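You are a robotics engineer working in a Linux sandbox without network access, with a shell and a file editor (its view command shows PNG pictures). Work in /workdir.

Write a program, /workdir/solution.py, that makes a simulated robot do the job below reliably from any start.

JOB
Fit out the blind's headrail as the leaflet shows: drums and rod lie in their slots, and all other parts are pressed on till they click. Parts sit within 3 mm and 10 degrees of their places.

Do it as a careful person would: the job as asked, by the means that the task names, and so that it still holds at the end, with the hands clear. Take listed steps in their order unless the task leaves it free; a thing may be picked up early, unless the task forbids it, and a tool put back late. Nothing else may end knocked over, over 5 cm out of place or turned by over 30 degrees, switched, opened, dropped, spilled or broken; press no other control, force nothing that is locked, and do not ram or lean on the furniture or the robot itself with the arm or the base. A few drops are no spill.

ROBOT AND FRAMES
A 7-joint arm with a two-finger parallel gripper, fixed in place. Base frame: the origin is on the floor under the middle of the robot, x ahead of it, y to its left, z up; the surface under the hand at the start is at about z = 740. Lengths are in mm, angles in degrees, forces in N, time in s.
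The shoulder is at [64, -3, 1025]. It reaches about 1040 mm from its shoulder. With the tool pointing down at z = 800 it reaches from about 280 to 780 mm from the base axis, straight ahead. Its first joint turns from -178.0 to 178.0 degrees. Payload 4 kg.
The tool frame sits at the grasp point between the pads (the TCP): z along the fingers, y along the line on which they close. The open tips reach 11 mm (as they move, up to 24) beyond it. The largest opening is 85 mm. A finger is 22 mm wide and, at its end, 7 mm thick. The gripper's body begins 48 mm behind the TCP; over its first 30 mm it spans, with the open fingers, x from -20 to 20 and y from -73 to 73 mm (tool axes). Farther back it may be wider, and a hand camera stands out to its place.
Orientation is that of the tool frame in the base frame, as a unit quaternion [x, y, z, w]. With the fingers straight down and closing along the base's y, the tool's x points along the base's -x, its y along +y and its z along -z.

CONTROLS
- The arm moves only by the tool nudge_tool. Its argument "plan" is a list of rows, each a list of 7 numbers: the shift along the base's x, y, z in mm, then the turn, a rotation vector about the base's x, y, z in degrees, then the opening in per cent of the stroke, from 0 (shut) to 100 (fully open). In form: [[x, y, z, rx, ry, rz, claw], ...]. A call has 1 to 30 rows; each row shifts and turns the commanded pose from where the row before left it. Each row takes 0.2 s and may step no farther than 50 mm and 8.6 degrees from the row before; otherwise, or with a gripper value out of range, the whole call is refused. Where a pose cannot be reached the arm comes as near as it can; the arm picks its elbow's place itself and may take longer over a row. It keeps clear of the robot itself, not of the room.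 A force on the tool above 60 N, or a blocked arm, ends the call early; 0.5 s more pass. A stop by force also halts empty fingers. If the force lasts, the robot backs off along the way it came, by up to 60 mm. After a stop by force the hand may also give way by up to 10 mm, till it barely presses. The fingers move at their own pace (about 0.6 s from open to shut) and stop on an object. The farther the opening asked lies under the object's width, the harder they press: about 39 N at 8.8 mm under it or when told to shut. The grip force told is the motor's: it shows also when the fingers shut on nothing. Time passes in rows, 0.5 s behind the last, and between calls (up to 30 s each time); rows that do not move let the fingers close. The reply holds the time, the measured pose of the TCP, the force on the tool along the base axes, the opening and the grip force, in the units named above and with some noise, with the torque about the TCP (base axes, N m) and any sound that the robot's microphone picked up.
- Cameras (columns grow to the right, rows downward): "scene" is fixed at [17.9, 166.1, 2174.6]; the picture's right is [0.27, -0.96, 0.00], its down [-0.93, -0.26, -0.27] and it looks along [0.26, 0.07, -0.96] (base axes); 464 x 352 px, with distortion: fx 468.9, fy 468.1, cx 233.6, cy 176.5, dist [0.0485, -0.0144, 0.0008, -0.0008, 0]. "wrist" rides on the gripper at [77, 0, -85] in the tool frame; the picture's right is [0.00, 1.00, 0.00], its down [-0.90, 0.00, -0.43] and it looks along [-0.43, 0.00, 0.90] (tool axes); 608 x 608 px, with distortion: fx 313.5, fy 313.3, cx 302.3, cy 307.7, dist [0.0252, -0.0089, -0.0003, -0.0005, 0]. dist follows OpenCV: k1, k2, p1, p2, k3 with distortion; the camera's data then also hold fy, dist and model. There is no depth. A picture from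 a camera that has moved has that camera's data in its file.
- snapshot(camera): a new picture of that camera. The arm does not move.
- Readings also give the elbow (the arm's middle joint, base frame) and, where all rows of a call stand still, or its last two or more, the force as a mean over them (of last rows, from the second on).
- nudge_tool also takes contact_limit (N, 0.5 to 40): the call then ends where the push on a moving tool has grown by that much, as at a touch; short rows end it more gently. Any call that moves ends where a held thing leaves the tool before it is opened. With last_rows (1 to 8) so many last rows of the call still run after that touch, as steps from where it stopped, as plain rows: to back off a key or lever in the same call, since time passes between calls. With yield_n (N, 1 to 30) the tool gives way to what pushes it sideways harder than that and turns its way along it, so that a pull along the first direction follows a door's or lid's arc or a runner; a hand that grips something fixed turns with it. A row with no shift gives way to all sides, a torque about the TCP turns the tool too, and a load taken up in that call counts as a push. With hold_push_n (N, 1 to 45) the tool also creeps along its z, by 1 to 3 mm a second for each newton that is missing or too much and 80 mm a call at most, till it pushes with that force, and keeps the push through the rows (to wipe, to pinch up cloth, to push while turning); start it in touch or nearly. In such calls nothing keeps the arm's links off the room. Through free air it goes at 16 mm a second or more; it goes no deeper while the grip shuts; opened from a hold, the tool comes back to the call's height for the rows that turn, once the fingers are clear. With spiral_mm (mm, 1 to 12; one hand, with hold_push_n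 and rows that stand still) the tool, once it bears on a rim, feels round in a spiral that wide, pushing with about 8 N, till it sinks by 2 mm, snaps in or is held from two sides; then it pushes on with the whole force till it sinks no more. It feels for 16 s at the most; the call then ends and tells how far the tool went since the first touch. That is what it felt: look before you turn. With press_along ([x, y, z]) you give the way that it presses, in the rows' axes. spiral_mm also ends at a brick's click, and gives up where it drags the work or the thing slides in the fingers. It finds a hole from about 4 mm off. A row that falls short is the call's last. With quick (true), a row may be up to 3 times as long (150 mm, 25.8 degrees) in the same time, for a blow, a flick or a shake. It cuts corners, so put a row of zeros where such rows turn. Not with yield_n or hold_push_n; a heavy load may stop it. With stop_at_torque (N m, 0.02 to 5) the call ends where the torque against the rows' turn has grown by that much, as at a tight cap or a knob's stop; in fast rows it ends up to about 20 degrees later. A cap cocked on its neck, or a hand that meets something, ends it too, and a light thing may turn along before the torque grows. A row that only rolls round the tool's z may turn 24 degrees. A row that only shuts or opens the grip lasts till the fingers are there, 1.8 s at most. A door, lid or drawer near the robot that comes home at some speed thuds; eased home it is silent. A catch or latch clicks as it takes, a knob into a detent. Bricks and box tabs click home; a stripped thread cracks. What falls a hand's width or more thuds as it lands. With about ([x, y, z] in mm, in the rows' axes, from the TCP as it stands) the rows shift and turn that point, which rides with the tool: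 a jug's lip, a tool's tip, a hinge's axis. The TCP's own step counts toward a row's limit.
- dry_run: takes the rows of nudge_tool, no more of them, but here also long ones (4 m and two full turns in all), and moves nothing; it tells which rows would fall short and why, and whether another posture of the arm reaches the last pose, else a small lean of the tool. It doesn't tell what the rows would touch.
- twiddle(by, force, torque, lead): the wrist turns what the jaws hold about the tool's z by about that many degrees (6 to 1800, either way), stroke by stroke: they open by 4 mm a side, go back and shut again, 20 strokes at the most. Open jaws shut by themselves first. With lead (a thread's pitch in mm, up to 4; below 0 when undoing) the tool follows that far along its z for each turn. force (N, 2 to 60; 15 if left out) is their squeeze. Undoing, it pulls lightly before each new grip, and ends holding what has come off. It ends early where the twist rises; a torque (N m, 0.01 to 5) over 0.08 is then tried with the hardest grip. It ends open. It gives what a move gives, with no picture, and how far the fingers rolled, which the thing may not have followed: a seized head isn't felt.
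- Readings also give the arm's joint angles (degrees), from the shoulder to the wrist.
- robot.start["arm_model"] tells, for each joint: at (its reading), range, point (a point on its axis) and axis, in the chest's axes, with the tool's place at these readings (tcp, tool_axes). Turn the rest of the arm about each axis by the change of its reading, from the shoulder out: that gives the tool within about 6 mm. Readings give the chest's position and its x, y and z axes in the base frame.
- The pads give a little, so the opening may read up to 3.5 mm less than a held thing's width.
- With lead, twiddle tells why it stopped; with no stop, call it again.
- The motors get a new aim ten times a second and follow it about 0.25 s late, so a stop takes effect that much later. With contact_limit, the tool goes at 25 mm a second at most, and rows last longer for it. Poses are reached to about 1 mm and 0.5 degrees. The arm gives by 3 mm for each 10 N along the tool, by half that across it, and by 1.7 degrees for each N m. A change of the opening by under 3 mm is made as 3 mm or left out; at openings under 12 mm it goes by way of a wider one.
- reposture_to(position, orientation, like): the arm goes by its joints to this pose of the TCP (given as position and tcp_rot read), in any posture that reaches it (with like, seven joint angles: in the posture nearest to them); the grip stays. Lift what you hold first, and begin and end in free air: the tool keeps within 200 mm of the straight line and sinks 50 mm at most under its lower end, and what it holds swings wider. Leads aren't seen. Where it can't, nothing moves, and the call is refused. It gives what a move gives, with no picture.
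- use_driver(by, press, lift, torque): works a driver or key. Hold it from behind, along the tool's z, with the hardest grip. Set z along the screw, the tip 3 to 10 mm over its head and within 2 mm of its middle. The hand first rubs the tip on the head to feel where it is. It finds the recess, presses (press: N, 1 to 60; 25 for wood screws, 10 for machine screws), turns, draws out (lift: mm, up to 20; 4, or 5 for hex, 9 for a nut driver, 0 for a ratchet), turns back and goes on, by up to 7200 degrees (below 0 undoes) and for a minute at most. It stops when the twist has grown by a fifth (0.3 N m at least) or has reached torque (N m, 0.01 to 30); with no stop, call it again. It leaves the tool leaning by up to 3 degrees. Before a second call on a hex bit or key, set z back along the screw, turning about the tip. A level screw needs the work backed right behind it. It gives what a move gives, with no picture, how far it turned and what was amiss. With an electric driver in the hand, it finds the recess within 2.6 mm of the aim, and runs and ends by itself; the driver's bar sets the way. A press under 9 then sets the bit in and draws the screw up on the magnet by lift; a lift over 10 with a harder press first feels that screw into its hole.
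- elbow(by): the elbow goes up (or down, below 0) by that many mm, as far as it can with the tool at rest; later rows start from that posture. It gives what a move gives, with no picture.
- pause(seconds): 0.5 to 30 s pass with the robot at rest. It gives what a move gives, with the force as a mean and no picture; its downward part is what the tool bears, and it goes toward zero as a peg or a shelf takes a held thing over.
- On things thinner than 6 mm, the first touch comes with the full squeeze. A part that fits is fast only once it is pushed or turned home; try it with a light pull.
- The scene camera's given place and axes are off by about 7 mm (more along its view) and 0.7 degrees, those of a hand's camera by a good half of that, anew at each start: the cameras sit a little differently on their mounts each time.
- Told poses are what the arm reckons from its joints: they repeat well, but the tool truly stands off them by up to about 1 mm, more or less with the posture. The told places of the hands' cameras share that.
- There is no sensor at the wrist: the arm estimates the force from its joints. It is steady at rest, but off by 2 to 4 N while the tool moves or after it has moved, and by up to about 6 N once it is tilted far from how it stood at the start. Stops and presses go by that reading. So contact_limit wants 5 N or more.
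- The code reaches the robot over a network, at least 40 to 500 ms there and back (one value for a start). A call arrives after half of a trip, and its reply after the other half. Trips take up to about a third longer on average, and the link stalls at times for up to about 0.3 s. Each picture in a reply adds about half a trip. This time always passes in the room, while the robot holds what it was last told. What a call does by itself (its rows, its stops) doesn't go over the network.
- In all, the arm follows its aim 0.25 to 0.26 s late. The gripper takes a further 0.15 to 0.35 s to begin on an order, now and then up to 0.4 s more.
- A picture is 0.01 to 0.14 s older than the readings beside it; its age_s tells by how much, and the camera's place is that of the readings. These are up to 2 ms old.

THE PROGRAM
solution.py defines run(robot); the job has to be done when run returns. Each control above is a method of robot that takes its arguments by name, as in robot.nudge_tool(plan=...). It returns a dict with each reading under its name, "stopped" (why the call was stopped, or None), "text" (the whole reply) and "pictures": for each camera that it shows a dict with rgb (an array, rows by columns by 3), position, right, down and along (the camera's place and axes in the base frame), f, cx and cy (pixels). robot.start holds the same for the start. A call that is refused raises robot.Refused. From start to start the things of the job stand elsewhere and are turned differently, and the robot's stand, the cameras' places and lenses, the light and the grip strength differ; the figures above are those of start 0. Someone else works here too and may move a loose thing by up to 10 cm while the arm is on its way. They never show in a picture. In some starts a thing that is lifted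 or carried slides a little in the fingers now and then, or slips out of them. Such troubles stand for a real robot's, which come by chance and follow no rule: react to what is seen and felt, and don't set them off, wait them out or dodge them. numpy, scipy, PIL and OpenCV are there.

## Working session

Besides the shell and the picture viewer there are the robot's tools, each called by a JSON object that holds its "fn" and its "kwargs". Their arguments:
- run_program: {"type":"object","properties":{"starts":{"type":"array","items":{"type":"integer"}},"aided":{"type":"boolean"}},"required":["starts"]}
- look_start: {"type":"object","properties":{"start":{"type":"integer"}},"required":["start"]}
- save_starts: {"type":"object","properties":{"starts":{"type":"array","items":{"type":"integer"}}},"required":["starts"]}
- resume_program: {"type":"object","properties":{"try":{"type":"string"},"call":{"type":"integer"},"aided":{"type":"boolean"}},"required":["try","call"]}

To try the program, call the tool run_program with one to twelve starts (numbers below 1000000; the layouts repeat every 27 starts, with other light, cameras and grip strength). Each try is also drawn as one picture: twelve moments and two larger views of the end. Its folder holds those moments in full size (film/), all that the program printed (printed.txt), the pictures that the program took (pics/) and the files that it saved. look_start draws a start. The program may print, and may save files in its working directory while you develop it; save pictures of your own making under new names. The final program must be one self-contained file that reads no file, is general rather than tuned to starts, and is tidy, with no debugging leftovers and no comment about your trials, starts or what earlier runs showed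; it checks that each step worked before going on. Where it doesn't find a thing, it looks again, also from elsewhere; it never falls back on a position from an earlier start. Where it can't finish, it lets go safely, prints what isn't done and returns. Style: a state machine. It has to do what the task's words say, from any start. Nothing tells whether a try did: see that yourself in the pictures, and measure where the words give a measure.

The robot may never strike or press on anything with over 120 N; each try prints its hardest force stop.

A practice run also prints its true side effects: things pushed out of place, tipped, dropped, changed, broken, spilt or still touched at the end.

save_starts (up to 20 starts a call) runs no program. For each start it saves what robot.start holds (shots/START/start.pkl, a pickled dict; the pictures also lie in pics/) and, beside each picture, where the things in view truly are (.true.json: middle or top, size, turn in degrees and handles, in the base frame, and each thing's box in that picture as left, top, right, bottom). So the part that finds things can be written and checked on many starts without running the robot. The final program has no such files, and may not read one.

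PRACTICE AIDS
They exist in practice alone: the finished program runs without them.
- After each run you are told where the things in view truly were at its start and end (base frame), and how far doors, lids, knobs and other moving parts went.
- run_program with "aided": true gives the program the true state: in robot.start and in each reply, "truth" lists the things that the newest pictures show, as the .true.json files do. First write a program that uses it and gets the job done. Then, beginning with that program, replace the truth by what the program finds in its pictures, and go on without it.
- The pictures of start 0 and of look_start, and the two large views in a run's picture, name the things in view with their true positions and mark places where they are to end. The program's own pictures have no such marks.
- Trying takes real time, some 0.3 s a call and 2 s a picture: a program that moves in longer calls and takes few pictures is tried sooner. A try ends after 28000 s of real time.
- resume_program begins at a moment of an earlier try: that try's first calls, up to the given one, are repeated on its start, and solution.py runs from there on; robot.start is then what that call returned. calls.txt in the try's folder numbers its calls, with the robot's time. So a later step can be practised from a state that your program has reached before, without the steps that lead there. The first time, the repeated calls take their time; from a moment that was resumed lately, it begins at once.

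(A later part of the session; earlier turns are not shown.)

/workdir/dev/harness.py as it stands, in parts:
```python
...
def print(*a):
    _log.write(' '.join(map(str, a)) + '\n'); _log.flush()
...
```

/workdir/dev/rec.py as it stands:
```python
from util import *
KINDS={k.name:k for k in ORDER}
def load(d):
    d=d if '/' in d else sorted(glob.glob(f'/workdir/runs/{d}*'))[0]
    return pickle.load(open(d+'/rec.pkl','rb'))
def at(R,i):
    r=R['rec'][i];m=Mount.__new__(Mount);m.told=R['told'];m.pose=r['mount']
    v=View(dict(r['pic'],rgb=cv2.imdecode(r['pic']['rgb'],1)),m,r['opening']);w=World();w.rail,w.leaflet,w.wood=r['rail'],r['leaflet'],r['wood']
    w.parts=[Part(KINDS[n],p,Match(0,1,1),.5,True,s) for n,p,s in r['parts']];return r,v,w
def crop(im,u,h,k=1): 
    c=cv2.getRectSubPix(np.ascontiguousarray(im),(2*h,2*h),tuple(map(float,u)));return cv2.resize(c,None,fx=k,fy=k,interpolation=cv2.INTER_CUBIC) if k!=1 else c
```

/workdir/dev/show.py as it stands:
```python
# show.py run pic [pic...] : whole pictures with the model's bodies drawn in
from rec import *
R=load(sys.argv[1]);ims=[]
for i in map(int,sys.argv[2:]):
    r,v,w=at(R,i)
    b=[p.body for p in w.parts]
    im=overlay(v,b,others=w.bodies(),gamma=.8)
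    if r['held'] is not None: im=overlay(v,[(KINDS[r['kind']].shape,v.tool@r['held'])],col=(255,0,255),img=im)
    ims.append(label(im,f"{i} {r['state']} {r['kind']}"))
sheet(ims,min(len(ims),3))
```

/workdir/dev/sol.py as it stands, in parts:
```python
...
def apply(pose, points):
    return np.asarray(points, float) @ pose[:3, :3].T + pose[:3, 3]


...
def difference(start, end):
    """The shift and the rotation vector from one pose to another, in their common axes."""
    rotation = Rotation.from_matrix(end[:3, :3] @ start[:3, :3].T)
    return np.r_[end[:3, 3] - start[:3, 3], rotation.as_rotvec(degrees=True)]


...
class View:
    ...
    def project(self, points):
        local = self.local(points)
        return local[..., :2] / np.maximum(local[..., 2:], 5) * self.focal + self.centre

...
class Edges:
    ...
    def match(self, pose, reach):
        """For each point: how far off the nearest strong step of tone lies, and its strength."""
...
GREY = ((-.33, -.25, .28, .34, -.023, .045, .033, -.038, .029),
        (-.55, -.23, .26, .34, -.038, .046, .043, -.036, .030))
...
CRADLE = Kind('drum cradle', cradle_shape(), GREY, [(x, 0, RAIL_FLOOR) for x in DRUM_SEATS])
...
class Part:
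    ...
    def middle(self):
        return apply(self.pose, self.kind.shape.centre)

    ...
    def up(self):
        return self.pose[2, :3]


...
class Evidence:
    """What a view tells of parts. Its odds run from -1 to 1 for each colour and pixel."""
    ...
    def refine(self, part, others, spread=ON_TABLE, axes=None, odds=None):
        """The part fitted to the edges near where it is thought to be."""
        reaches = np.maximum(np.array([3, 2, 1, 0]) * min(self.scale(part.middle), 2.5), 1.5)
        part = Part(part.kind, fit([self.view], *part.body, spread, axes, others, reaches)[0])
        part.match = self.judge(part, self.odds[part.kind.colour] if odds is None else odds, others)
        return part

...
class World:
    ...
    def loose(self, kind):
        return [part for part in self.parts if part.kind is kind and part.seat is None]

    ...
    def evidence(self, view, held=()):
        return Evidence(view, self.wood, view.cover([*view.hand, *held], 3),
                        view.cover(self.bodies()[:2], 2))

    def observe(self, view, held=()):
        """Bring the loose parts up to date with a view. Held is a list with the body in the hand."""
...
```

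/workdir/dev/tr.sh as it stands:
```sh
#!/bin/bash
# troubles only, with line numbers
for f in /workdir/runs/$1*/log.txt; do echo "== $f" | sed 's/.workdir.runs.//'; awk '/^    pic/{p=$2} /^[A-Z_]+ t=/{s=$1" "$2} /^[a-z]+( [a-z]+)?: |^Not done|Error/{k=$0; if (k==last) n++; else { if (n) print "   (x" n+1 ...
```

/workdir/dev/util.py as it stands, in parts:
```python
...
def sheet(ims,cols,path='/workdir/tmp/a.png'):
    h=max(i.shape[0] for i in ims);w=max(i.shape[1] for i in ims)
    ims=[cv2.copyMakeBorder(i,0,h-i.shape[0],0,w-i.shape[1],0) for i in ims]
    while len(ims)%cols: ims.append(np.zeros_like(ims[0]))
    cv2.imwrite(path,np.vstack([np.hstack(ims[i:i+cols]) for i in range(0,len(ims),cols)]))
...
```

{"fn": "run_program", "kwargs": {"starts": [109,111,114,112,113,115,116,117], "aided": true}}

```text
start 109: the program ran to its end; ended at 1659 s after 886 calls; force stops 0; side effects: none; picture: runs/019_start109/film.png
truly, at the start (base frame, mm): ladder drum middle [564.0, 7.0, 753.0], turned 33.0 degrees; ladder drum middle [504.0, 156.0, 753.0], turned 97.0 degrees; ladder drum middle [718.0, 119.0, 753.0], turned -79.0 degrees; tilt rod middle [588.0, 334.0, 759.0], turned -45.0 degrees; drum cradle middle [357.0, 587.0, 755.0], turned 24.0 degrees; drum cradle middle [234.0, 577.0, 755.0], turned 173.0 degrees; drum cradle middle [144.0, 328.0, 755.0], turned 65.0 degrees; tilt gear middle [410.0, 222.0, 755.0], turned 31.0 degrees; cord lock middle [925.0, 117.0, 756.0], turned -70.0 degrees; drum clip middle [328.0, 333.0, 752.0], turned 28.0 degrees; drum clip middle [259.0, 356.0, 752.0], turned 89.0 degrees; drum clip middle [377.0, 470.0, 752.0], turned 26.0 degrees; end brace middle [564.0, 296.0, 747.0], turned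 32.0 degrees; end brace middle [191.0, 409.0, 747.0], turned -171.0 degrees; valance hook middle [675.0, 183.0, 750.0], turned 58.0 degrees; valance hook middle [775.0, -25.0, 750.0], turned 84.0 degrees
truly, at the end (base frame, mm): ladder drum middle [623.0, 149.0, 780.0], turned -45.0 degrees; ladder drum middle [403.0, 368.0, 780.0], turned 135.0 degrees; ladder drum middle [513.0, 259.0, 780.0], turned -45.0 degrees; tilt rod middle [504.0, 268.0, 779.0], turned -45.0 degrees; drum cradle middle [403.0, 368.0, 773.0], turned -45.0 degrees; drum cradle middle [622.0, 148.0, 773.0], turned 135.0 degrees; drum cradle middle [513.0, 258.0, 773.0], turned 135.0 degrees; tilt gear middle [356.0, 415.0, 781.0], turned -45.0 degrees; cord lock middle [671.0, 100.0, 781.0], turned -45.0 degrees; drum clip middle [403.0, 368.0, 792.0], turned 135.0 degrees; drum clip middle [623.0, 149.0, 792.0], turned 135.0 degrees; drum clip middle [513.0, 259.0, 792.0], turned 135.0 degrees; end brace middle [703.0, 68.0, 782.0], turned 135.0 degrees; end brace middle [322.0, 448.0, 782.0], turned 135.0 degrees; valance hook middle [351.0, 372.0, 793.0], turned -45.0 degrees; valance hook middle [627.0, 97.0, 793.0], turned -45.0 degrees
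left 0 troubles 0 cpu 236

start 111: the program ran to its end; ended at 1988 s after 1025 calls; force stops 0; side effects: none; picture: runs/019_start111/film.png
truly, at the start (base frame, mm): ladder drum middle [350.0, -396.0, 753.0], turned -117.0 degrees; ladder drum middle [-94.0, -349.0, 753.0], turned 100.0 degrees; ladder drum middle [92.0, -383.0, 753.0], turned -111.0 degrees; tilt rod middle [270.0, -552.0, 759.0], turned 180.0 degrees; drum cradle middle [361.0, -297.0, 755.0], turned 168.0 degrees; drum cradle middle [297.0, -279.0, 755.0], turned 7.0 degrees; drum cradle middle [307.0, -496.0, 755.0], turned 91.0 degrees; tilt gear middle [742.0, -441.0, 755.0], turned 113.0 degrees; cord lock middle [-115.0, -433.0, 756.0], turned 39.0 degrees; drum clip middle [531.0, -586.0, 752.0], turned 52.0 degrees; drum clip middle [563.0, -395.0, 752.0], turned 83.0 degrees; drum clip middle [610.0, -483.0, 752.0], turned -45.0 degrees; end brace middle [428.0, -282.0, 747.0], turned -104.0 degrees; end brace middle [126.0, -287.0, 747.0], turned -56.0 degrees; valance hook middle [205.0, -383.0, 750.0], turned 122.0 degrees; valance hook middle [-15.0, -566.0, 750.0], turned -38.0 degrees
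truly, at the end (base frame, mm): ladder drum middle [115.0, -445.0, 780.0], turned -179.0 degrees; ladder drum middle [271.0, -445.0, 780.0], turned 180.0 degrees; tilt rod middle [283.0, -445.0, 779.0], turned -180.0 degrees; drum cradle middle [115.0, -445.0, 773.0], turned 180.0 degrees; drum cradle middle [270.0, -445.0, 773.0], turned 180.0 degrees; drum cradle middle [425.0, -445.0, 773.0], turned 180.0 degrees; tilt gear middle [492.0, -445.0, 781.0], turned -180.0 degrees; cord lock middle [46.0, -445.0, 781.0], turned 0.0 degrees; drum clip middle [271.0, -445.0, 792.0], turned 180.0 degrees; drum clip middle [426.0, -445.0, 792.0], turned -180.0 degrees; drum clip middle [115.0, -445.0, 792.0], turned 1.0 degrees; end brace middle [539.0, -445.0, 782.0], turned -180.0 degrees; end brace middle [1.0, -445.0, 782.0], turned 0.0 degrees; valance hook middle [465.0, -411.0, 793.0], turned 180.0 degrees; valance hook middle [75.0, -411.0, 793.0], turned 180.0 degrees; valance hook middle [320.0, -411.0, 793.0], turned 180.0 degrees
left 0 troubles 3 cpu 300

start 114: the program ran to its end; ended at 726 s after 114 calls; force stops 0; side effects: none; picture: runs/019_start114/film.png
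truly, at the start (base frame, mm): ladder drum middle [331.0, 224.0, 753.0], turned 156.0 degrees; ladder drum middle [349.0, 298.0, 753.0], turned 51.0 degrees; ladder drum middle [555.0, 6.0, 753.0], turned -134.0 degrees; tilt rod middle [482.0, 440.0, 759.0], turned -45.0 degrees; drum cradle middle [170.0, 601.0, 755.0], turned 138.0 degrees; drum cradle middle [269.0, 690.0, 755.0], turned -45.0 degrees; drum cradle middle [159.0, 378.0, 755.0], turned -154.0 degrees; tilt gear middle [-13.0, 539.0, 755.0], turned 79.0 degrees; cord lock middle [455.0, 87.0, 756.0], turned -145.0 degrees; drum clip middle [241.0, 388.0, 752.0], turned -113.0 degrees; drum clip middle [141.0, 739.0, 752.0], turned 34.0 degrees; drum clip middle [312.0, 534.0, 752.0], turned -3.0 degrees; end brace middle [439.0, 417.0, 747.0], turned 63.0 degrees; end brace middle [390.0, 164.0, 747.0], turned -43.0 degrees; valance hook middle [584.0, -40.0, 750.0], turned -174.0 degrees; valance hook middle [748.0, 274.0, 750.0], turned 5.0 degrees
truly, at the end (base frame, mm): ladder drum middle [331.0, 224.0, 753.0], turned 156.0 degrees; ladder drum middle [349.0, 298.0, 753.0], turned 51.0 degrees; ladder drum middle [555.0, 6.0, 753.0], turned -134.0 degrees; tilt rod middle [482.0, 440.0, 759.0], turned -45.0 degrees; drum cradle middle [297.0, 474.0, 773.0], turned -45.0 degrees; drum cradle middle [346.0, 753.0, 755.0], turned -46.0 degrees; drum cradle middle [407.0, 364.0, 773.0], turned 135.0 degrees; tilt gear middle [-13.0, 539.0, 755.0], turned 79.0 degrees; cord lock middle [455.0, 87.0, 756.0], turned -145.0 degrees; drum clip middle [241.0, 388.0, 752.0], turned -113.0 degrees; drum clip middle [141.0, 739.0, 752.0], turned 34.0 degrees; drum clip middle [312.0, 534.0, 752.0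], turned -3.0 degrees; end brace middle [439.0, 417.0, 747.0], turned 63.0 degrees; end brace middle [390.0, 164.0, 747.0], turned -43.0 degrees; valance hook middle [584.0, -40.0, 750.0], turned -174.0 degrees; valance hook middle [748.0, 274.0, 750.0], turned 5.0 degrees
left 15 troubles 18 cpu 572

start 112: the program ran to its end; ended at 1959 s after 1019 calls; force stops 0; side effects: none; picture: runs/019_start112/film.png
truly, at the start (base frame, mm): ladder drum middle [411.0, -26.0, 753.0], turned 39.0 degrees; ladder drum middle [293.0, -196.0, 753.0], turned -160.0 degrees; ladder drum middle [707.0, -421.0, 753.0], turned -168.0 degrees; tilt rod middle [602.0, -80.0, 759.0], turned -90.0 degrees; drum cradle middle [538.0, 251.0, 755.0], turned 10.0 degrees; drum cradle middle [340.0, 216.0, 755.0], turned -78.0 degrees; drum cradle middle [414.0, -136.0, 755.0], turned -154.0 degrees; tilt gear middle [416.0, 271.0, 755.0], turned 21.0 degrees; cord lock middle [602.0, -344.0, 756.0], turned -86.0 degrees; drum clip middle [729.0, 209.0, 752.0], turned 55.0 degrees; drum clip middle [639.0, 355.0, 752.0], turned -3.0 degrees; drum clip middle [306.0, 61.0, 752.0], turned 119.0 degrees; end brace middle [417.0, 112.0, 747.0], turned -103.0 degrees; end brace middle [333.0, -92.0, 747.0], turned 8.0 degrees; valance hook middle [505.0, -448.0, 750.0], turned -134.0 degrees; valance hook middle [416.0, -453.0, 750.0], turned -14.0 degrees
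truly, at the end (base frame, mm): ladder drum middle [495.0, 76.0, 780.0], turned -90.0 degrees; ladder drum middle [496.0, -234.0, 780.0], turned 90.0 degrees; ladder drum middle [496.0, -79.0, 780.0], turned 90.0 degrees; tilt rod middle [496.0, -66.0, 780.0], turned -90.0 degrees; drum cradle middle [495.0, 75.0, 773.0], turned -90.0 degrees; drum cradle middle [495.0, -235.0, 773.0], turned 90.0 degrees; drum cradle middle [495.0, -80.0, 773.0], turned 90.0 degrees; tilt gear middle [495.0, 142.0, 782.0], turned -90.0 degrees; cord lock middle [495.0, -304.0, 781.0], turned -90.0 degrees; drum clip middle [496.0, -79.0, 792.0], turned -90.0 degrees; drum clip middle [496.0, -234.0, 792.0], turned -89.0 degrees; drum clip middle [495.0, 76.0, 792.0], turned -90.0 degrees; end brace middle [495.0, 189.0, 782.0], turned 90.0 degrees; end brace middle [495.0, -349.0, 782.0], turned 91.0 degrees; valance hook middle [462.0, -275.0, 793.0], turned -90.0 degrees; valance hook middle [462.0, -30.0, 793.0], turned -90.0 degrees
left 0 troubles 11 cpu 217

start 113: the program ran to its end; ended at 2196 s after 976 calls; force stops 0; side effects: none; picture: runs/019_start113/film.png
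truly, at the start (base frame, mm): ladder drum middle [369.0, 25.0, 753.0], turned 87.0 degrees; ladder drum middle [333.0, -128.0, 753.0], turned 153.0 degrees; ladder drum middle [442.0, 42.0, 753.0], turned 169.0 degrees; tilt rod middle [602.0, 220.0, 759.0], turned -90.0 degrees; drum cradle middle [375.0, 432.0, 755.0], turned 166.0 degrees; drum cradle middle [423.0, 252.0, 755.0], turned 5.0 degrees; drum cradle middle [518.0, 642.0, 755.0], turned 80.0 degrees; tilt gear middle [542.0, 518.0, 755.0], turned -159.0 degrees; cord lock middle [572.0, -130.0, 756.0], turned -147.0 degrees; drum clip middle [298.0, 388.0, 752.0], turned -142.0 degrees; drum clip middle [759.0, 527.0, 752.0], turned -62.0 degrees; drum clip middle [420.0, 526.0, 752.0], turned -49.0 degrees; end brace middle [346.0, 148.0, 747.0], turned -44.0 degrees; end brace middle [404.0, -71.0, 747.0], turned -76.0 degrees; valance hook middle [528.0, -225.0, 750.0], turned 40.0 degrees
truly, at the end (base frame, mm): ladder drum middle [496.0, 66.0, 780.0], turned -90.0 degrees; ladder drum middle [495.0, 221.0, 780.0], turned -90.0 degrees; tilt rod middle [495.0, 234.0, 779.0], turned 90.0 degrees; drum cradle middle [495.0, 375.0, 773.0], turned -90.0 degrees; drum cradle middle [495.0, 220.0, 773.0], turned -90.0 degrees; drum cradle middle [495.0, 65.0, 773.0], turned -90.0 degrees; tilt gear middle [495.0, 442.0, 781.0], turned -90.0 degrees; cord lock middle [495.0, -4.0, 781.0], turned 90.0 degrees; drum clip middle [495.0, 221.0, 792.0], turned -90.0 degrees; drum clip middle [496.0, 66.0, 792.0], turned -90.0 degrees; drum clip middle [494.0, 375.0, 792.0], turned -90.0 degrees; end brace middle [495.0, 489.0, 782.0], turned -90.0 degrees; end brace middle [495.0, -49.0, 782.0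], turned -90.0 degrees; valance hook middle [461.0, 270.0, 793.0], turned -90.0 degrees; valance hook middle [461.0, 25.0, 793.0], turned -90.0 degrees; valance hook middle [461.0, 415.0, 793.0], turned -90.0 degrees
left 0 troubles 1 cpu 235

start 115: the program ran to its end; ended at 1848 s after 966 calls; force stops 0; side effects: none; picture: runs/019_start115/film.png
truly, at the start (base frame, mm): ladder drum middle [433.0, -199.0, 753.0], turned 155.0 degrees; ladder drum middle [449.0, -289.0, 753.0], turned -48.0 degrees; ladder drum middle [580.0, -418.0, 753.0], turned 56.0 degrees; tilt rod middle [752.0, -80.0, 759.0], turned -90.0 degrees; drum cradle middle [539.0, 65.0, 755.0], turned 16.0 degrees; drum cradle middle [597.0, 252.0, 755.0], turned -153.0 degrees; drum cradle middle [499.0, -174.0, 755.0], turned 27.0 degrees; tilt gear middle [848.0, 122.0, 755.0], turned 129.0 degrees; cord lock middle [582.0, -140.0, 756.0], turned 137.0 degrees; drum clip middle [576.0, 371.0, 752.0], turned 85.0 degrees; drum clip middle [700.0, 272.0, 752.0], turned 51.0 degrees; drum clip middle [484.0, 190.0, 752.0], turned 139.0 degrees; end brace middle [585.0, -31.0, 747.0], turned -5.0 degrees; end brace middle [486.0, -69.0, 747.0], turned 145.0 degrees; valance hook middle [713.0, -341.0, 750.0], turned -147.0 degrees; valance hook middle [729.0, -413.0, 750.0], turned -98.0 degrees
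truly, at the end (base frame, mm): ladder drum middle [646.0, -80.0, 780.0], turned 90.0 degrees; ladder drum middle [646.0, -235.0, 780.0], turned 90.0 degrees; tilt rod middle [646.0, -67.0, 779.0], turned -90.0 degrees; drum cradle middle [645.0, 75.0, 773.0], turned -90.0 degrees; drum cradle middle [645.0, -235.0, 773.0], turned 90.0 degrees; drum cradle middle [645.0, -80.0, 773.0], turned -90.0 degrees; tilt gear middle [645.0, 142.0, 781.0], turned -90.0 degrees; cord lock middle [645.0, -304.0, 781.0], turned -90.0 degrees; drum clip middle [646.0, -235.0, 792.0], turned -90.0 degrees; drum clip middle [646.0, -80.0, 792.0], turned -90.0 degrees; drum clip middle [645.0, 76.0, 792.0], turned 90.0 degrees; end brace middle [645.0, -349.0, 782.0], turned 90.0 degrees; end brace middle [645.0, 189.0, 782.0], turned -90.0 degrees; valance hook middle [611.0, 115.0, 793.0], turned -90.0 degrees; valance hook middle [612.0, -30.0, 793.0], turned -90.0 degrees; valance hook middle [612.0, -275.0, 793.0], turned -90.0 degrees
left 0 troubles 0 cpu 219

start 116: the program ran to its end; ended at 1479 s after 812 calls; force stops 0; side effects: none; picture: runs/019_start116/film.png
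truly, at the start (base frame, mm): ladder drum middle [603.0, 37.0, 753.0], turned -26.0 degrees; ladder drum middle [544.0, -22.0, 753.0], turned -62.0 degrees; ladder drum middle [663.0, 201.0, 753.0], turned -51.0 degrees; tilt rod middle [553.0, 369.0, 759.0], turned -45.0 degrees; drum cradle middle [478.0, 209.0, 755.0], turned 135.0 degrees; drum cradle middle [406.0, 589.0, 755.0], turned 151.0 degrees; drum cradle middle [454.0, 123.0, 755.0], turned 169.0 degrees; tilt gear middle [176.0, 636.0, 755.0], turned -10.0 degrees; cord lock middle [826.0, 271.0, 756.0], turned 69.0 degrees; drum clip middle [25.0, 484.0, 752.0], turned -111.0 degrees; drum clip middle [145.0, 362.0, 752.0], turned -37.0 degrees; drum clip middle [108.0, 496.0, 752.0], turned -21.0 degrees; end brace middle [275.0, 400.0, 747.0], turned -11.0 degrees; end brace middle [225.0, 233.0, 747.0], turned -42.0 degrees; valance hook middle [722.0, 34.0, 750.0], turned 122.0 degrees; valance hook middle [839.0, 35.0, 750.0], turned -174.0 degrees
truly, at the end (base frame, mm): ladder drum middle [368.0, 404.0, 780.0], turned 135.0 degrees; ladder drum middle [478.0, 293.0, 780.0], turned 135.0 degrees; ladder drum middle [588.0, 183.0, 780.0], turned 135.0 degrees; tilt rod middle [469.0, 302.0, 779.0], turned 135.0 degrees; drum cradle middle [477.0, 293.0, 773.0], turned 135.0 degrees; drum cradle middle [368.0, 403.0, 773.0], turned 135.0 degrees; drum cradle middle [587.0, 184.0, 773.0], turned -45.0 degrees; tilt gear middle [320.0, 450.0, 781.0], turned -45.0 degrees; cord lock middle [636.0, 135.0, 781.0], turned -45.0 degrees; drum clip middle [588.0, 183.0, 792.0], turned -45.0 degrees; drum clip middle [368.0, 404.0, 792.0], turned 135.0 degrees; drum clip middle [478.0, 293.0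, 792.0], turned 135.0 degrees; end brace middle [287.0, 484.0, 782.0], turned 135.0 degrees; end brace middle [668.0, 103.0, 782.0], turned -46.0 degrees; valance hook middle [418.0, 305.0, 793.0], turned -45.0 degrees; valance hook middle [592.0, 132.0, 793.0], turned -45.0 degrees
left 0 troubles 0 cpu 186

start 117: the program ran to its end; ended at 1967 s after 964 calls; force stops 0; side effects: none; picture: runs/019_start117/film.png
truly, at the start (base frame, mm): ladder drum middle [518.0, 122.0, 753.0], turned -125.0 degrees; ladder drum middle [391.0, 142.0, 753.0], turned 168.0 degrees; ladder drum middle [468.0, 199.0, 753.0], turned -165.0 degrees; tilt rod middle [553.0, 369.0, 759.0], turned -45.0 degrees; drum cradle middle [288.0, 257.0, 755.0], turned 141.0 degrees; drum cradle middle [162.0, 339.0, 755.0], turned 123.0 degrees; drum cradle middle [202.0, 479.0, 755.0], turned -91.0 degrees; tilt gear middle [340.0, 536.0, 755.0], turned 112.0 degrees; cord lock middle [450.0, 54.0, 756.0], turned 147.0 degrees; drum clip middle [207.0, 649.0, 752.0], turned -61.0 degrees; drum clip middle [349.0, 237.0, 752.0], turned -168.0 degrees; drum clip middle [521.0, 663.0, 752.0], turned 101.0 degrees; end brace middle [113.0, 449.0, 747.0], turned 55.0 degrees; end brace middle [234.0, 316.0, 747.0], turned -148.0 degrees; valance hook middle [410.0, 259.0, 750.0], turned -86.0 degrees; valance hook middle [890.0, 90.0, 750.0], turned -48.0 degrees
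truly, at the end (base frame, mm): ladder drum middle [478.0, 293.0, 780.0], turned 135.0 degrees; ladder drum middle [367.0, 404.0, 780.0], turned -45.0 degrees; ladder drum middle [587.0, 184.0, 780.0], turned 135.0 degrees; tilt rod middle [468.0, 303.0, 779.0], turned 135.0 degrees; drum cradle middle [368.0, 403.0, 773.0], turned 135.0 degrees; drum cradle middle [477.0, 293.0, 773.0], turned -45.0 degrees; drum cradle middle [587.0, 184.0, 773.0], turned 135.0 degrees; tilt gear middle [320.0, 450.0, 781.0], turned -45.0 degrees; cord lock middle [636.0, 135.0, 781.0], turned 135.0 degrees; drum clip middle [587.0, 184.0, 792.0], turned 135.0 degrees; drum clip middle [367.0, 404.0, 792.0], turned 135.0 degrees; drum clip middle [478.0, 293.0, 792.0], turned 135.0 degrees; end brace middle [668.0, 103.0, 782.0], turned 135.0 degrees; end brace middle [287.0, 484.0, 782.0], turned -45.0 degrees; valance hook middle [316.0, 408.0, 793.0], turned -45.0 degrees; valance hook middle [592.0, 132.0, 793.0], turned -45.0 degrees
left 0 troubles 1 cpu 244
```

```bash
cd /workdir; bash dev/tr.sh 019_ | cut -c1-150
```

```text
== 019_start109/log.txt
== 019_start111/log.txt
402 p51 APPROACH t=569 ladder drum: something is in the way
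   (x3)
== 019_start112/log.txt
302 p38 GRASP t=466 cord lock: it slipped out of the fingers
518 p65 LINE_UP t=750 tilt rod: it has moved in the fingers
529 p67 CARRY t=759 tilt rod: the hand cannot get to where it is to go
549 p72 CARRY t=767 tilt rod: it keeps moving in the fingers
   (x5)
1235 p169 CARRY t=1615 valance hook: it slipped out of the fingers
1295 p177 APPROACH t=1693 valance hook: something is in the way
== 019_start113/log.txt
1350 p160 INSERT t=2084 valance hook: it does not go in
== 019_start114/log.txt
29 p9 EXAMINE t=50 drum cradle: it does not lie as it was seen before
95 p16 APPROACH t=164 drum cradle: it has moved
100 p16 APPROACH t=181 drum cradle: the hand cannot get at it
   (x16)
221 p21 GIVE_UP t=694 Not done: drum cradle, tilt gear, cord lock, ladder drum, ladder drum, ladder drum, tilt rod, drum clip, drum 
== 019_start115/log.txt
== 019_start116/log.txt
== 019_start117/log.txt
34 p10 APPROACH t=85 drum cradle: it has moved
```

```bash
cd /workdir; sed -n '20,32p;88,125p' runs/019_start114/log.txt | cut -c1-170; cd dev; python3 show.py 019_start114 9 15 16 17 18 19
```

```text
    17 [-189.7 189.1 -1.2 -0.2 0.3 25.9] c100 -> [369.0 515.5 987.4] F[-0.6 -0.5 -0.1] o85.1 
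    pic 7
    19 [-172.5 161.7 -15.2 14.2 -5.4 19.7] c100 -> [196.0 678.0 972.8] F[0.3 0.4 0.1] o85.1 
    pic 8
  cpu 31
CHOOSE t=50  
EXAMINE t=50 drum cradle (-155, 0, 18)
    21 [-49.7 -347.0 -113.1 -14.4 3.3 -3.0] c100 -> [145.7 330.0 859.7] F[0.7 0.4 0.0] o85.1 
    pic 9
drum cradle: it does not lie as it was seen before
RECOVER t=84 drum cradle (-155, 0, 18)
    23 [0.0 0.0 0.0 0.0 0.0 0.0] c100 -> [145.9 330.4 859.1] F[0.8 0.6 -0.2] o85.1 
CHOOSE t=87 drum cradle (-155, 0, 18)
    pic 15
CHOOSE t=164 drum cradle (0, 0, 18)
APPROACH t=164 drum cradle (0, 0, 18)
    64 [0.0 0.0 0.0 0.0 0.0 0.0] c59 -> [251.9 643.6 858.6] F[0.1 -1.2 0.1] o50.4 
    65 [12.0 39.2 -20.0 -4.4 -5.3 133.5] c59 -> [263.6 684.8 838.4] F[-0.9 0.6 0.8] o50.4 
    66 [1.7 5.4 -2.8 0.7 -1.0 18.4] c59 -> [264.8 689.9 835.4] F[-0.8 0.5 -0.3] o50.4 
    pic 16
drum cradle: it has moved
RECOVER t=177 drum cradle (0, 0, 18)
    68 [0.0 0.0 0.4 0.0 0.0 0.0] c59 -> [264.8 690.0 835.7] F[-0.8 0.5 -0.4] o50.4 
CHOOSE t=181 drum cradle (0, 0, 18)
APPROACH t=181 drum cradle (0, 0, 18)
drum cradle: the hand cannot get at it
RECOVER t=181 drum cradle (0, 0, 18)
    69 [0.0 0.0 0.0 0.0 0.0 0.0] c59 -> [264.8 690.0 835.7] F[-0.8 0.6 -0.4] o50.4 
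CHOOSE t=211 drum cradle (0, 0, 18)
APPROACH t=211 drum cradle (0, 0, 18)
drum cradle: the hand cannot get at it
RECOVER t=211 drum cradle (0, 0, 18)
    70 [0.0 0.0 0.0 0.0 0.0 0.0] c59 -> [264.8 690.0 835.7] F[-0.9 0.7 -0.4] o50.4 
CHOOSE t=240 drum cradle (0, 0, 18)
EXAMINE t=240 drum cradle (0, 0, 18)
    71 [-83.8 -356.7 24.0 1.6 8.2 -109.5] c59 -> [181.5 332.2 860.7] F[-0.8 -0.4 -0.4] o50.4 
    pic 17
CHOOSE t=246 drum cradle (0, 0, 18)
APPROACH t=246 drum cradle (0, 0, 18)
    73 [0.0 0.0 0.0 0.0 0.0 0.0] c59 -> [181.4 332.3 860.5] F[-0.8 -0.5 -0.5] o50.4 
    74 [-23.1 45.0 -26.1 -0.1 0.5 -0.3] c59 -> [157.6 378.0 834.3] F[-0.3 0.4 -0.7] o50.4 
    pic 18
  plan seat axis [1.0 0.0 0.0] lean 0>0 tip [0.0 0.0 10.7] w34.0 slack 16 flat edges 0.72 path 8
GRASP t=251 drum cradle (0, 0, 18)
    76 [0.2 -0.3 0.0 -0.0 -0.1 -0.3] c59 -> [157.8 377.8 834.5] F[0.3 0.4 -1.1] o50.4 
    77 [0.1 -0.1 -37.8 -0.0 -0.1 0.0] c59 -> [157.5 376.4 795.5] F[0.3 0.4 0.4] o50.4 
    78 [0.2 0.3 -22.8 0.0 0.1 0.0] c59 -> [157.9 377.6 773.8] F[0.7 -0.9 0.3] o50.4 
    79 [0.0 0.0 0.0 0.0 0.0 0.0] c0 -> [157.9 377.6 773.9] F[0.7 -0.9 0.3] o34.0 
    80 [0.0 0.0 3.0 0.0 0.0 0.0] c0 -> [157.7 377.7 776.5] F[0.8 -1.3 -0.3] o34.0 
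    81 [0.0 0.0 3.0 0.0 0.0 0.0] c0 -> [157.5 377.5 779.6] F[0.8 -1.3 -0.6] o34.0 
    82 [0.0 0.0 68.4 0.0 0.0 0.0] c0 -> [157.9 377.1 848.5] F[0.5 0.9 -0.6] o34.0 
```

View /workdir/tmp/a.png

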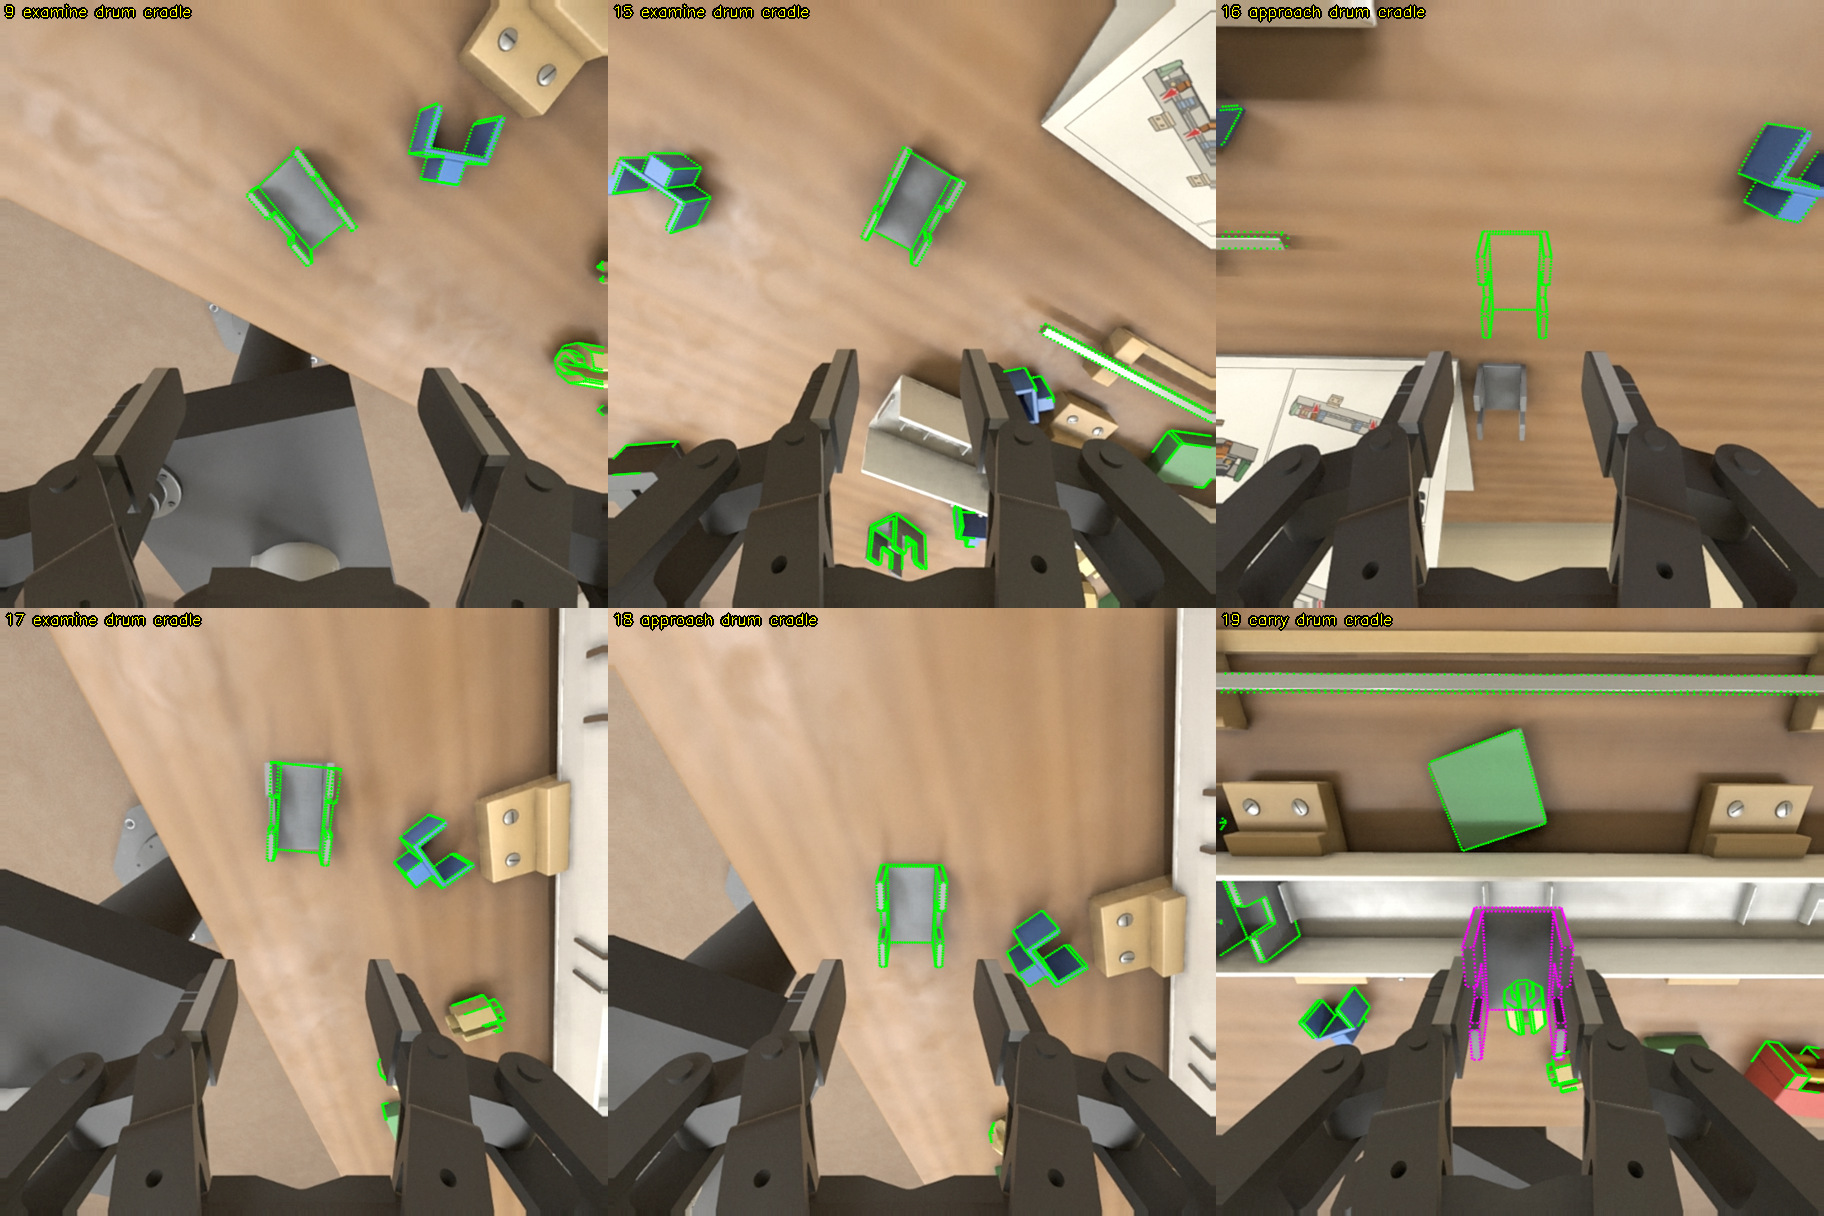

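```bash
cd /workdir/dev; cat > t31.py <<'E'
from rec import *
R=load('019_start114')
r,v,w=at(R,9);p=min(w.loose(CRADLE),key=lambda p:norm(p.middle[:2]-[159,378]));print(apply(inv(w.rail),p.middle));w.parts.remove(p)
orig=Evidence.identify
def idf(s,k,px,*a):
    t=time.time();p=orig(s,k,px,*a);print('ident',px,p.kind.name,apply(inv(w.rail),p.middle).round(),p.match,'%.1f s'%(time.time()-t));return p
Evidence.identify=idf
w.observe(v)
Evidence.identify=orig
r,v,w=at(R,21);print([(p.kind.name,p.seat) for p in w.parts if p.kind is CRADLE]);p=min(w.loose(CRADLE),key=lambda p:norm(p.middle[:2]-[346,753]))
print((inv(w.leaflet)@p.pose).round(2),p.middle,(inv(w.rail)@w.leaflet).round(2))
E
python3 t31.py; cat t14.py
```

```text
[-184.71 -165.19   15.88]
ident [301.68 206.12] drum cradle [-182. -164.   16.] Match(merit=np.float64(477.345245753158), edges=np.float64(0.3786972773529834), colour=np.float64(0.8723146262406367), shading=np.float64(0.1965552469798907)) 2.2 s
[('drum cradle', None), ('drum cradle', None), ('drum cradle', None)]
[[  -1.      0.01    0.   -241.44]
 [  -0.01   -1.      0.     29.15]
 [   0.      0.      1.      0.36]
 [   0.      0.      0.      1.  ]] [342.77 752.84 755.04] [[  1.     0.02  -0.   -77.74]
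 [ -0.02   1.     0.   197.84]
 [  0.    -0.     1.     0.5 ]
 [  0.     0.     0.     1.  ]]
from util import *
import os
for d in SETS[int(sys.argv[1])::int(sys.argv[2])]:
    D=dataset(d);f=f'/workdir/tmp/world{D["n"]}.pkl'
    w=World();w.rail=D['rail'];V=D['views'][1:9]
    if os.path.exists(f):
        w.leaflet,w.footings,P=pickle.load(open(f,'rb'));w.parts=[Part(next(k for k in ORDER if k.name==n),p) for n,p in P]
    else:
        w.leaflet=search_leaflet(D['views'][:1],D['leaflet'],30,30,5,2);w.learn_wood(V)
        r=w.locate_rod(D['views'][:9])
        if D['n']!=19: r.pose=w.rail@shift(0,107,16)
        for v in V: w.observe(v)
        pickle.dump((w.leaflet,w.footings,[(p.kind.name,p.pose) for p in w.parts]),open(f,'wb'))
    K=Kinematics(D['start']);pl=Planner(w,K);t0=time.time();out=[]
    for kind in ORDER:
        for seat in kind.seats:
            if not w.loose(kind): out.append('NONE');continue
            part=w.loose(kind)[0];txt=kind.name.split()[1][:2]
            for step in range(4):
                t=time.time();plan=next(pl.plans(part,seat),None)
                if plan is None: pickle.dump((D['n'],kind.name,part.pose,[(p.kind.name,p.pose) for p in w.parts if p is not part]),open(f'/workdir/tmp/np_{D["n"]}_{len(out)}.pkl','wb'));txt+=' NOPLAN '+str(apply(inv(w.rail),part.middle).round());break
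                a,b=part.pose@plan.grip.tool,plan.target@plan.grip.tool
                lean=lambda T: int(round(angle_between(T[:3,2],-Z)*np.sign(T[2,0]+1e-3)))
                txt+=f' [{"xyz"[abs(plan.grip.tool[:3,1]).argmax()]}{lean(a)}>{lean(b)} {plan.grip.cost:.0f}'+'!'*ROOMS.index(plan.room)+('' if plan.grip.flat else ' PINCH')+(' SWING' if len(plan.path)<2 else '')+(f' t{time.time()-t:.0f}' if time.time()-t>4 else '')
                if plan.seat and len(sys.argv)>3: txt+=' tip'+str(apply(plan.grip.tool,[0,0,tip_depth(plan.grip.width)]).round(1))
                txt+=']'
                part.pose=plan.target
                if plan.seat: break
            part.seat=seat;part.pose=w.rail@shift(seat);out.append(txt if len(sys.argv)>3 or txt.count('[')>3 or any(k in txt for k in ('NOPLAN','!!','PINCH','SWING',' t')) else '')
    print(D['n'],round(time.time()-t0),' '.join(out),flush=True)
```

```bash
cd /workdir/dev; cat > t31.py <<'E'
from rec import *
R=load('019_start114')
r,v,w=at(R,9);p=min(w.loose(CRADLE),key=lambda p:norm(p.middle[:2]-[159,378]));w.parts.remove(p)
ev=w.evidence(v);old=ev.refine(p,[]);print(old.match)
orig=Evidence.refine
def rf(s,part,*a,**k):
    q=orig(s,part,*a,**k)
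    if norm(q.middle-p.middle)<30: print(q.kind.name,q.up.round(1),difference(old.pose,part.pose).round(1),'->',difference(old.pose,q.pose).round(1),'%.0f %.2f'%(q.match.merit,q.match.edges))
    return q
Evidence.refine=rf
w.observe(v)
u=v.project(p.middle)
sheet([crop(v.rgb[:,:,::-1],u,80,4),crop(np.dstack([(ev.odds[GREY]*127+128).astype(np.uint8)]*3),u,80,4)],2)
E
python3 t31.py
```

```text
Match(merit=np.float64(930.1484117014427), edges=np.float64(0.8493645518910731), colour=np.float64(0.9639663064692294), shading=np.float64(0.8742457791053789))
drum cradle [0. 0. 1.] [ 1.   0.9  0.   0.   0.  -5.7] -> [ 1.9 -0.5  0.   0.   0.  -4.7] 477 0.38
tilt gear [-0.  1. -0.] [-10.   23.2  24.5  79.6  42.    3.4] -> [-8.9 22.6 24.5 81.1 38.9 -0. ] 256 0.54
tilt gear [-0. -1.  0.] [ 13.  -16.6  24.5 -79.6 -42.    3.4] -> [ 14.  -16.6  24.5 -79.3 -42.7   4.2] 193 0.29
tilt gear [ 0. -1. -0.] [ -10.    23.2   24.5  -58.4  110.7 -125.1] -> [  -8.9   22.6   24.5   55.  -114.7  127.2] 255 0.54
drum cradle [ 0. -0. -1.] [   1.     0.9   30.1 -159.2  -84.    -0. ] -> [   0.3   -0.8   30.1 -162.3  -77.9   -0. ] 346 0.65
tilt gear [-0.  1.  0.] [  13.   -16.6   24.5   58.4 -110.7 -125.1] -> [  13.8  -16.8   24.5   58.9 -110.1 -124.8] 200 0.30
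tilt gear [-0.  0. -1.] [   2.5    1.5   46.  -159.2  -84.    -0. ] -> [   1.7    0.6   46.  -162.4  -77.7   -0. ] 217 0.36
tilt gear [ 0. -0. -1.] [   2.5    1.5   46.    84.  -159.2    0. ] -> [   1.7    0.6   46.    77.7 -162.4    0. ] 218 0.36
drum cradle [ 1. -0. -0.] [ -12.3   -7.7   17.  -110.7  -58.4 -125.1] -> [ -12.1   -8.7   17.  -109.6  -59.3 -124.4] 179 0.27
tilt gear [0. 0. 1.] [2.5 1.5 0.  0.  0.  4.3] -> [ 2.3 -0.5  0.   0.   0.  -0.2] 205 0.28
drum cradle [-0.  1.  0.] [-13.    2.1  24.4  36.6  89.8  65.1] -> [-13.3   1.2  24.4  37.1  89.4  64.5] 172 0.23
tilt gear [ 1. -0.  0.] [-18.7  17.2  15.   94.4 -29.2  72.5] -> [-17.   17.9  15.   92.4 -32.5  69.2] 301 0.40
```

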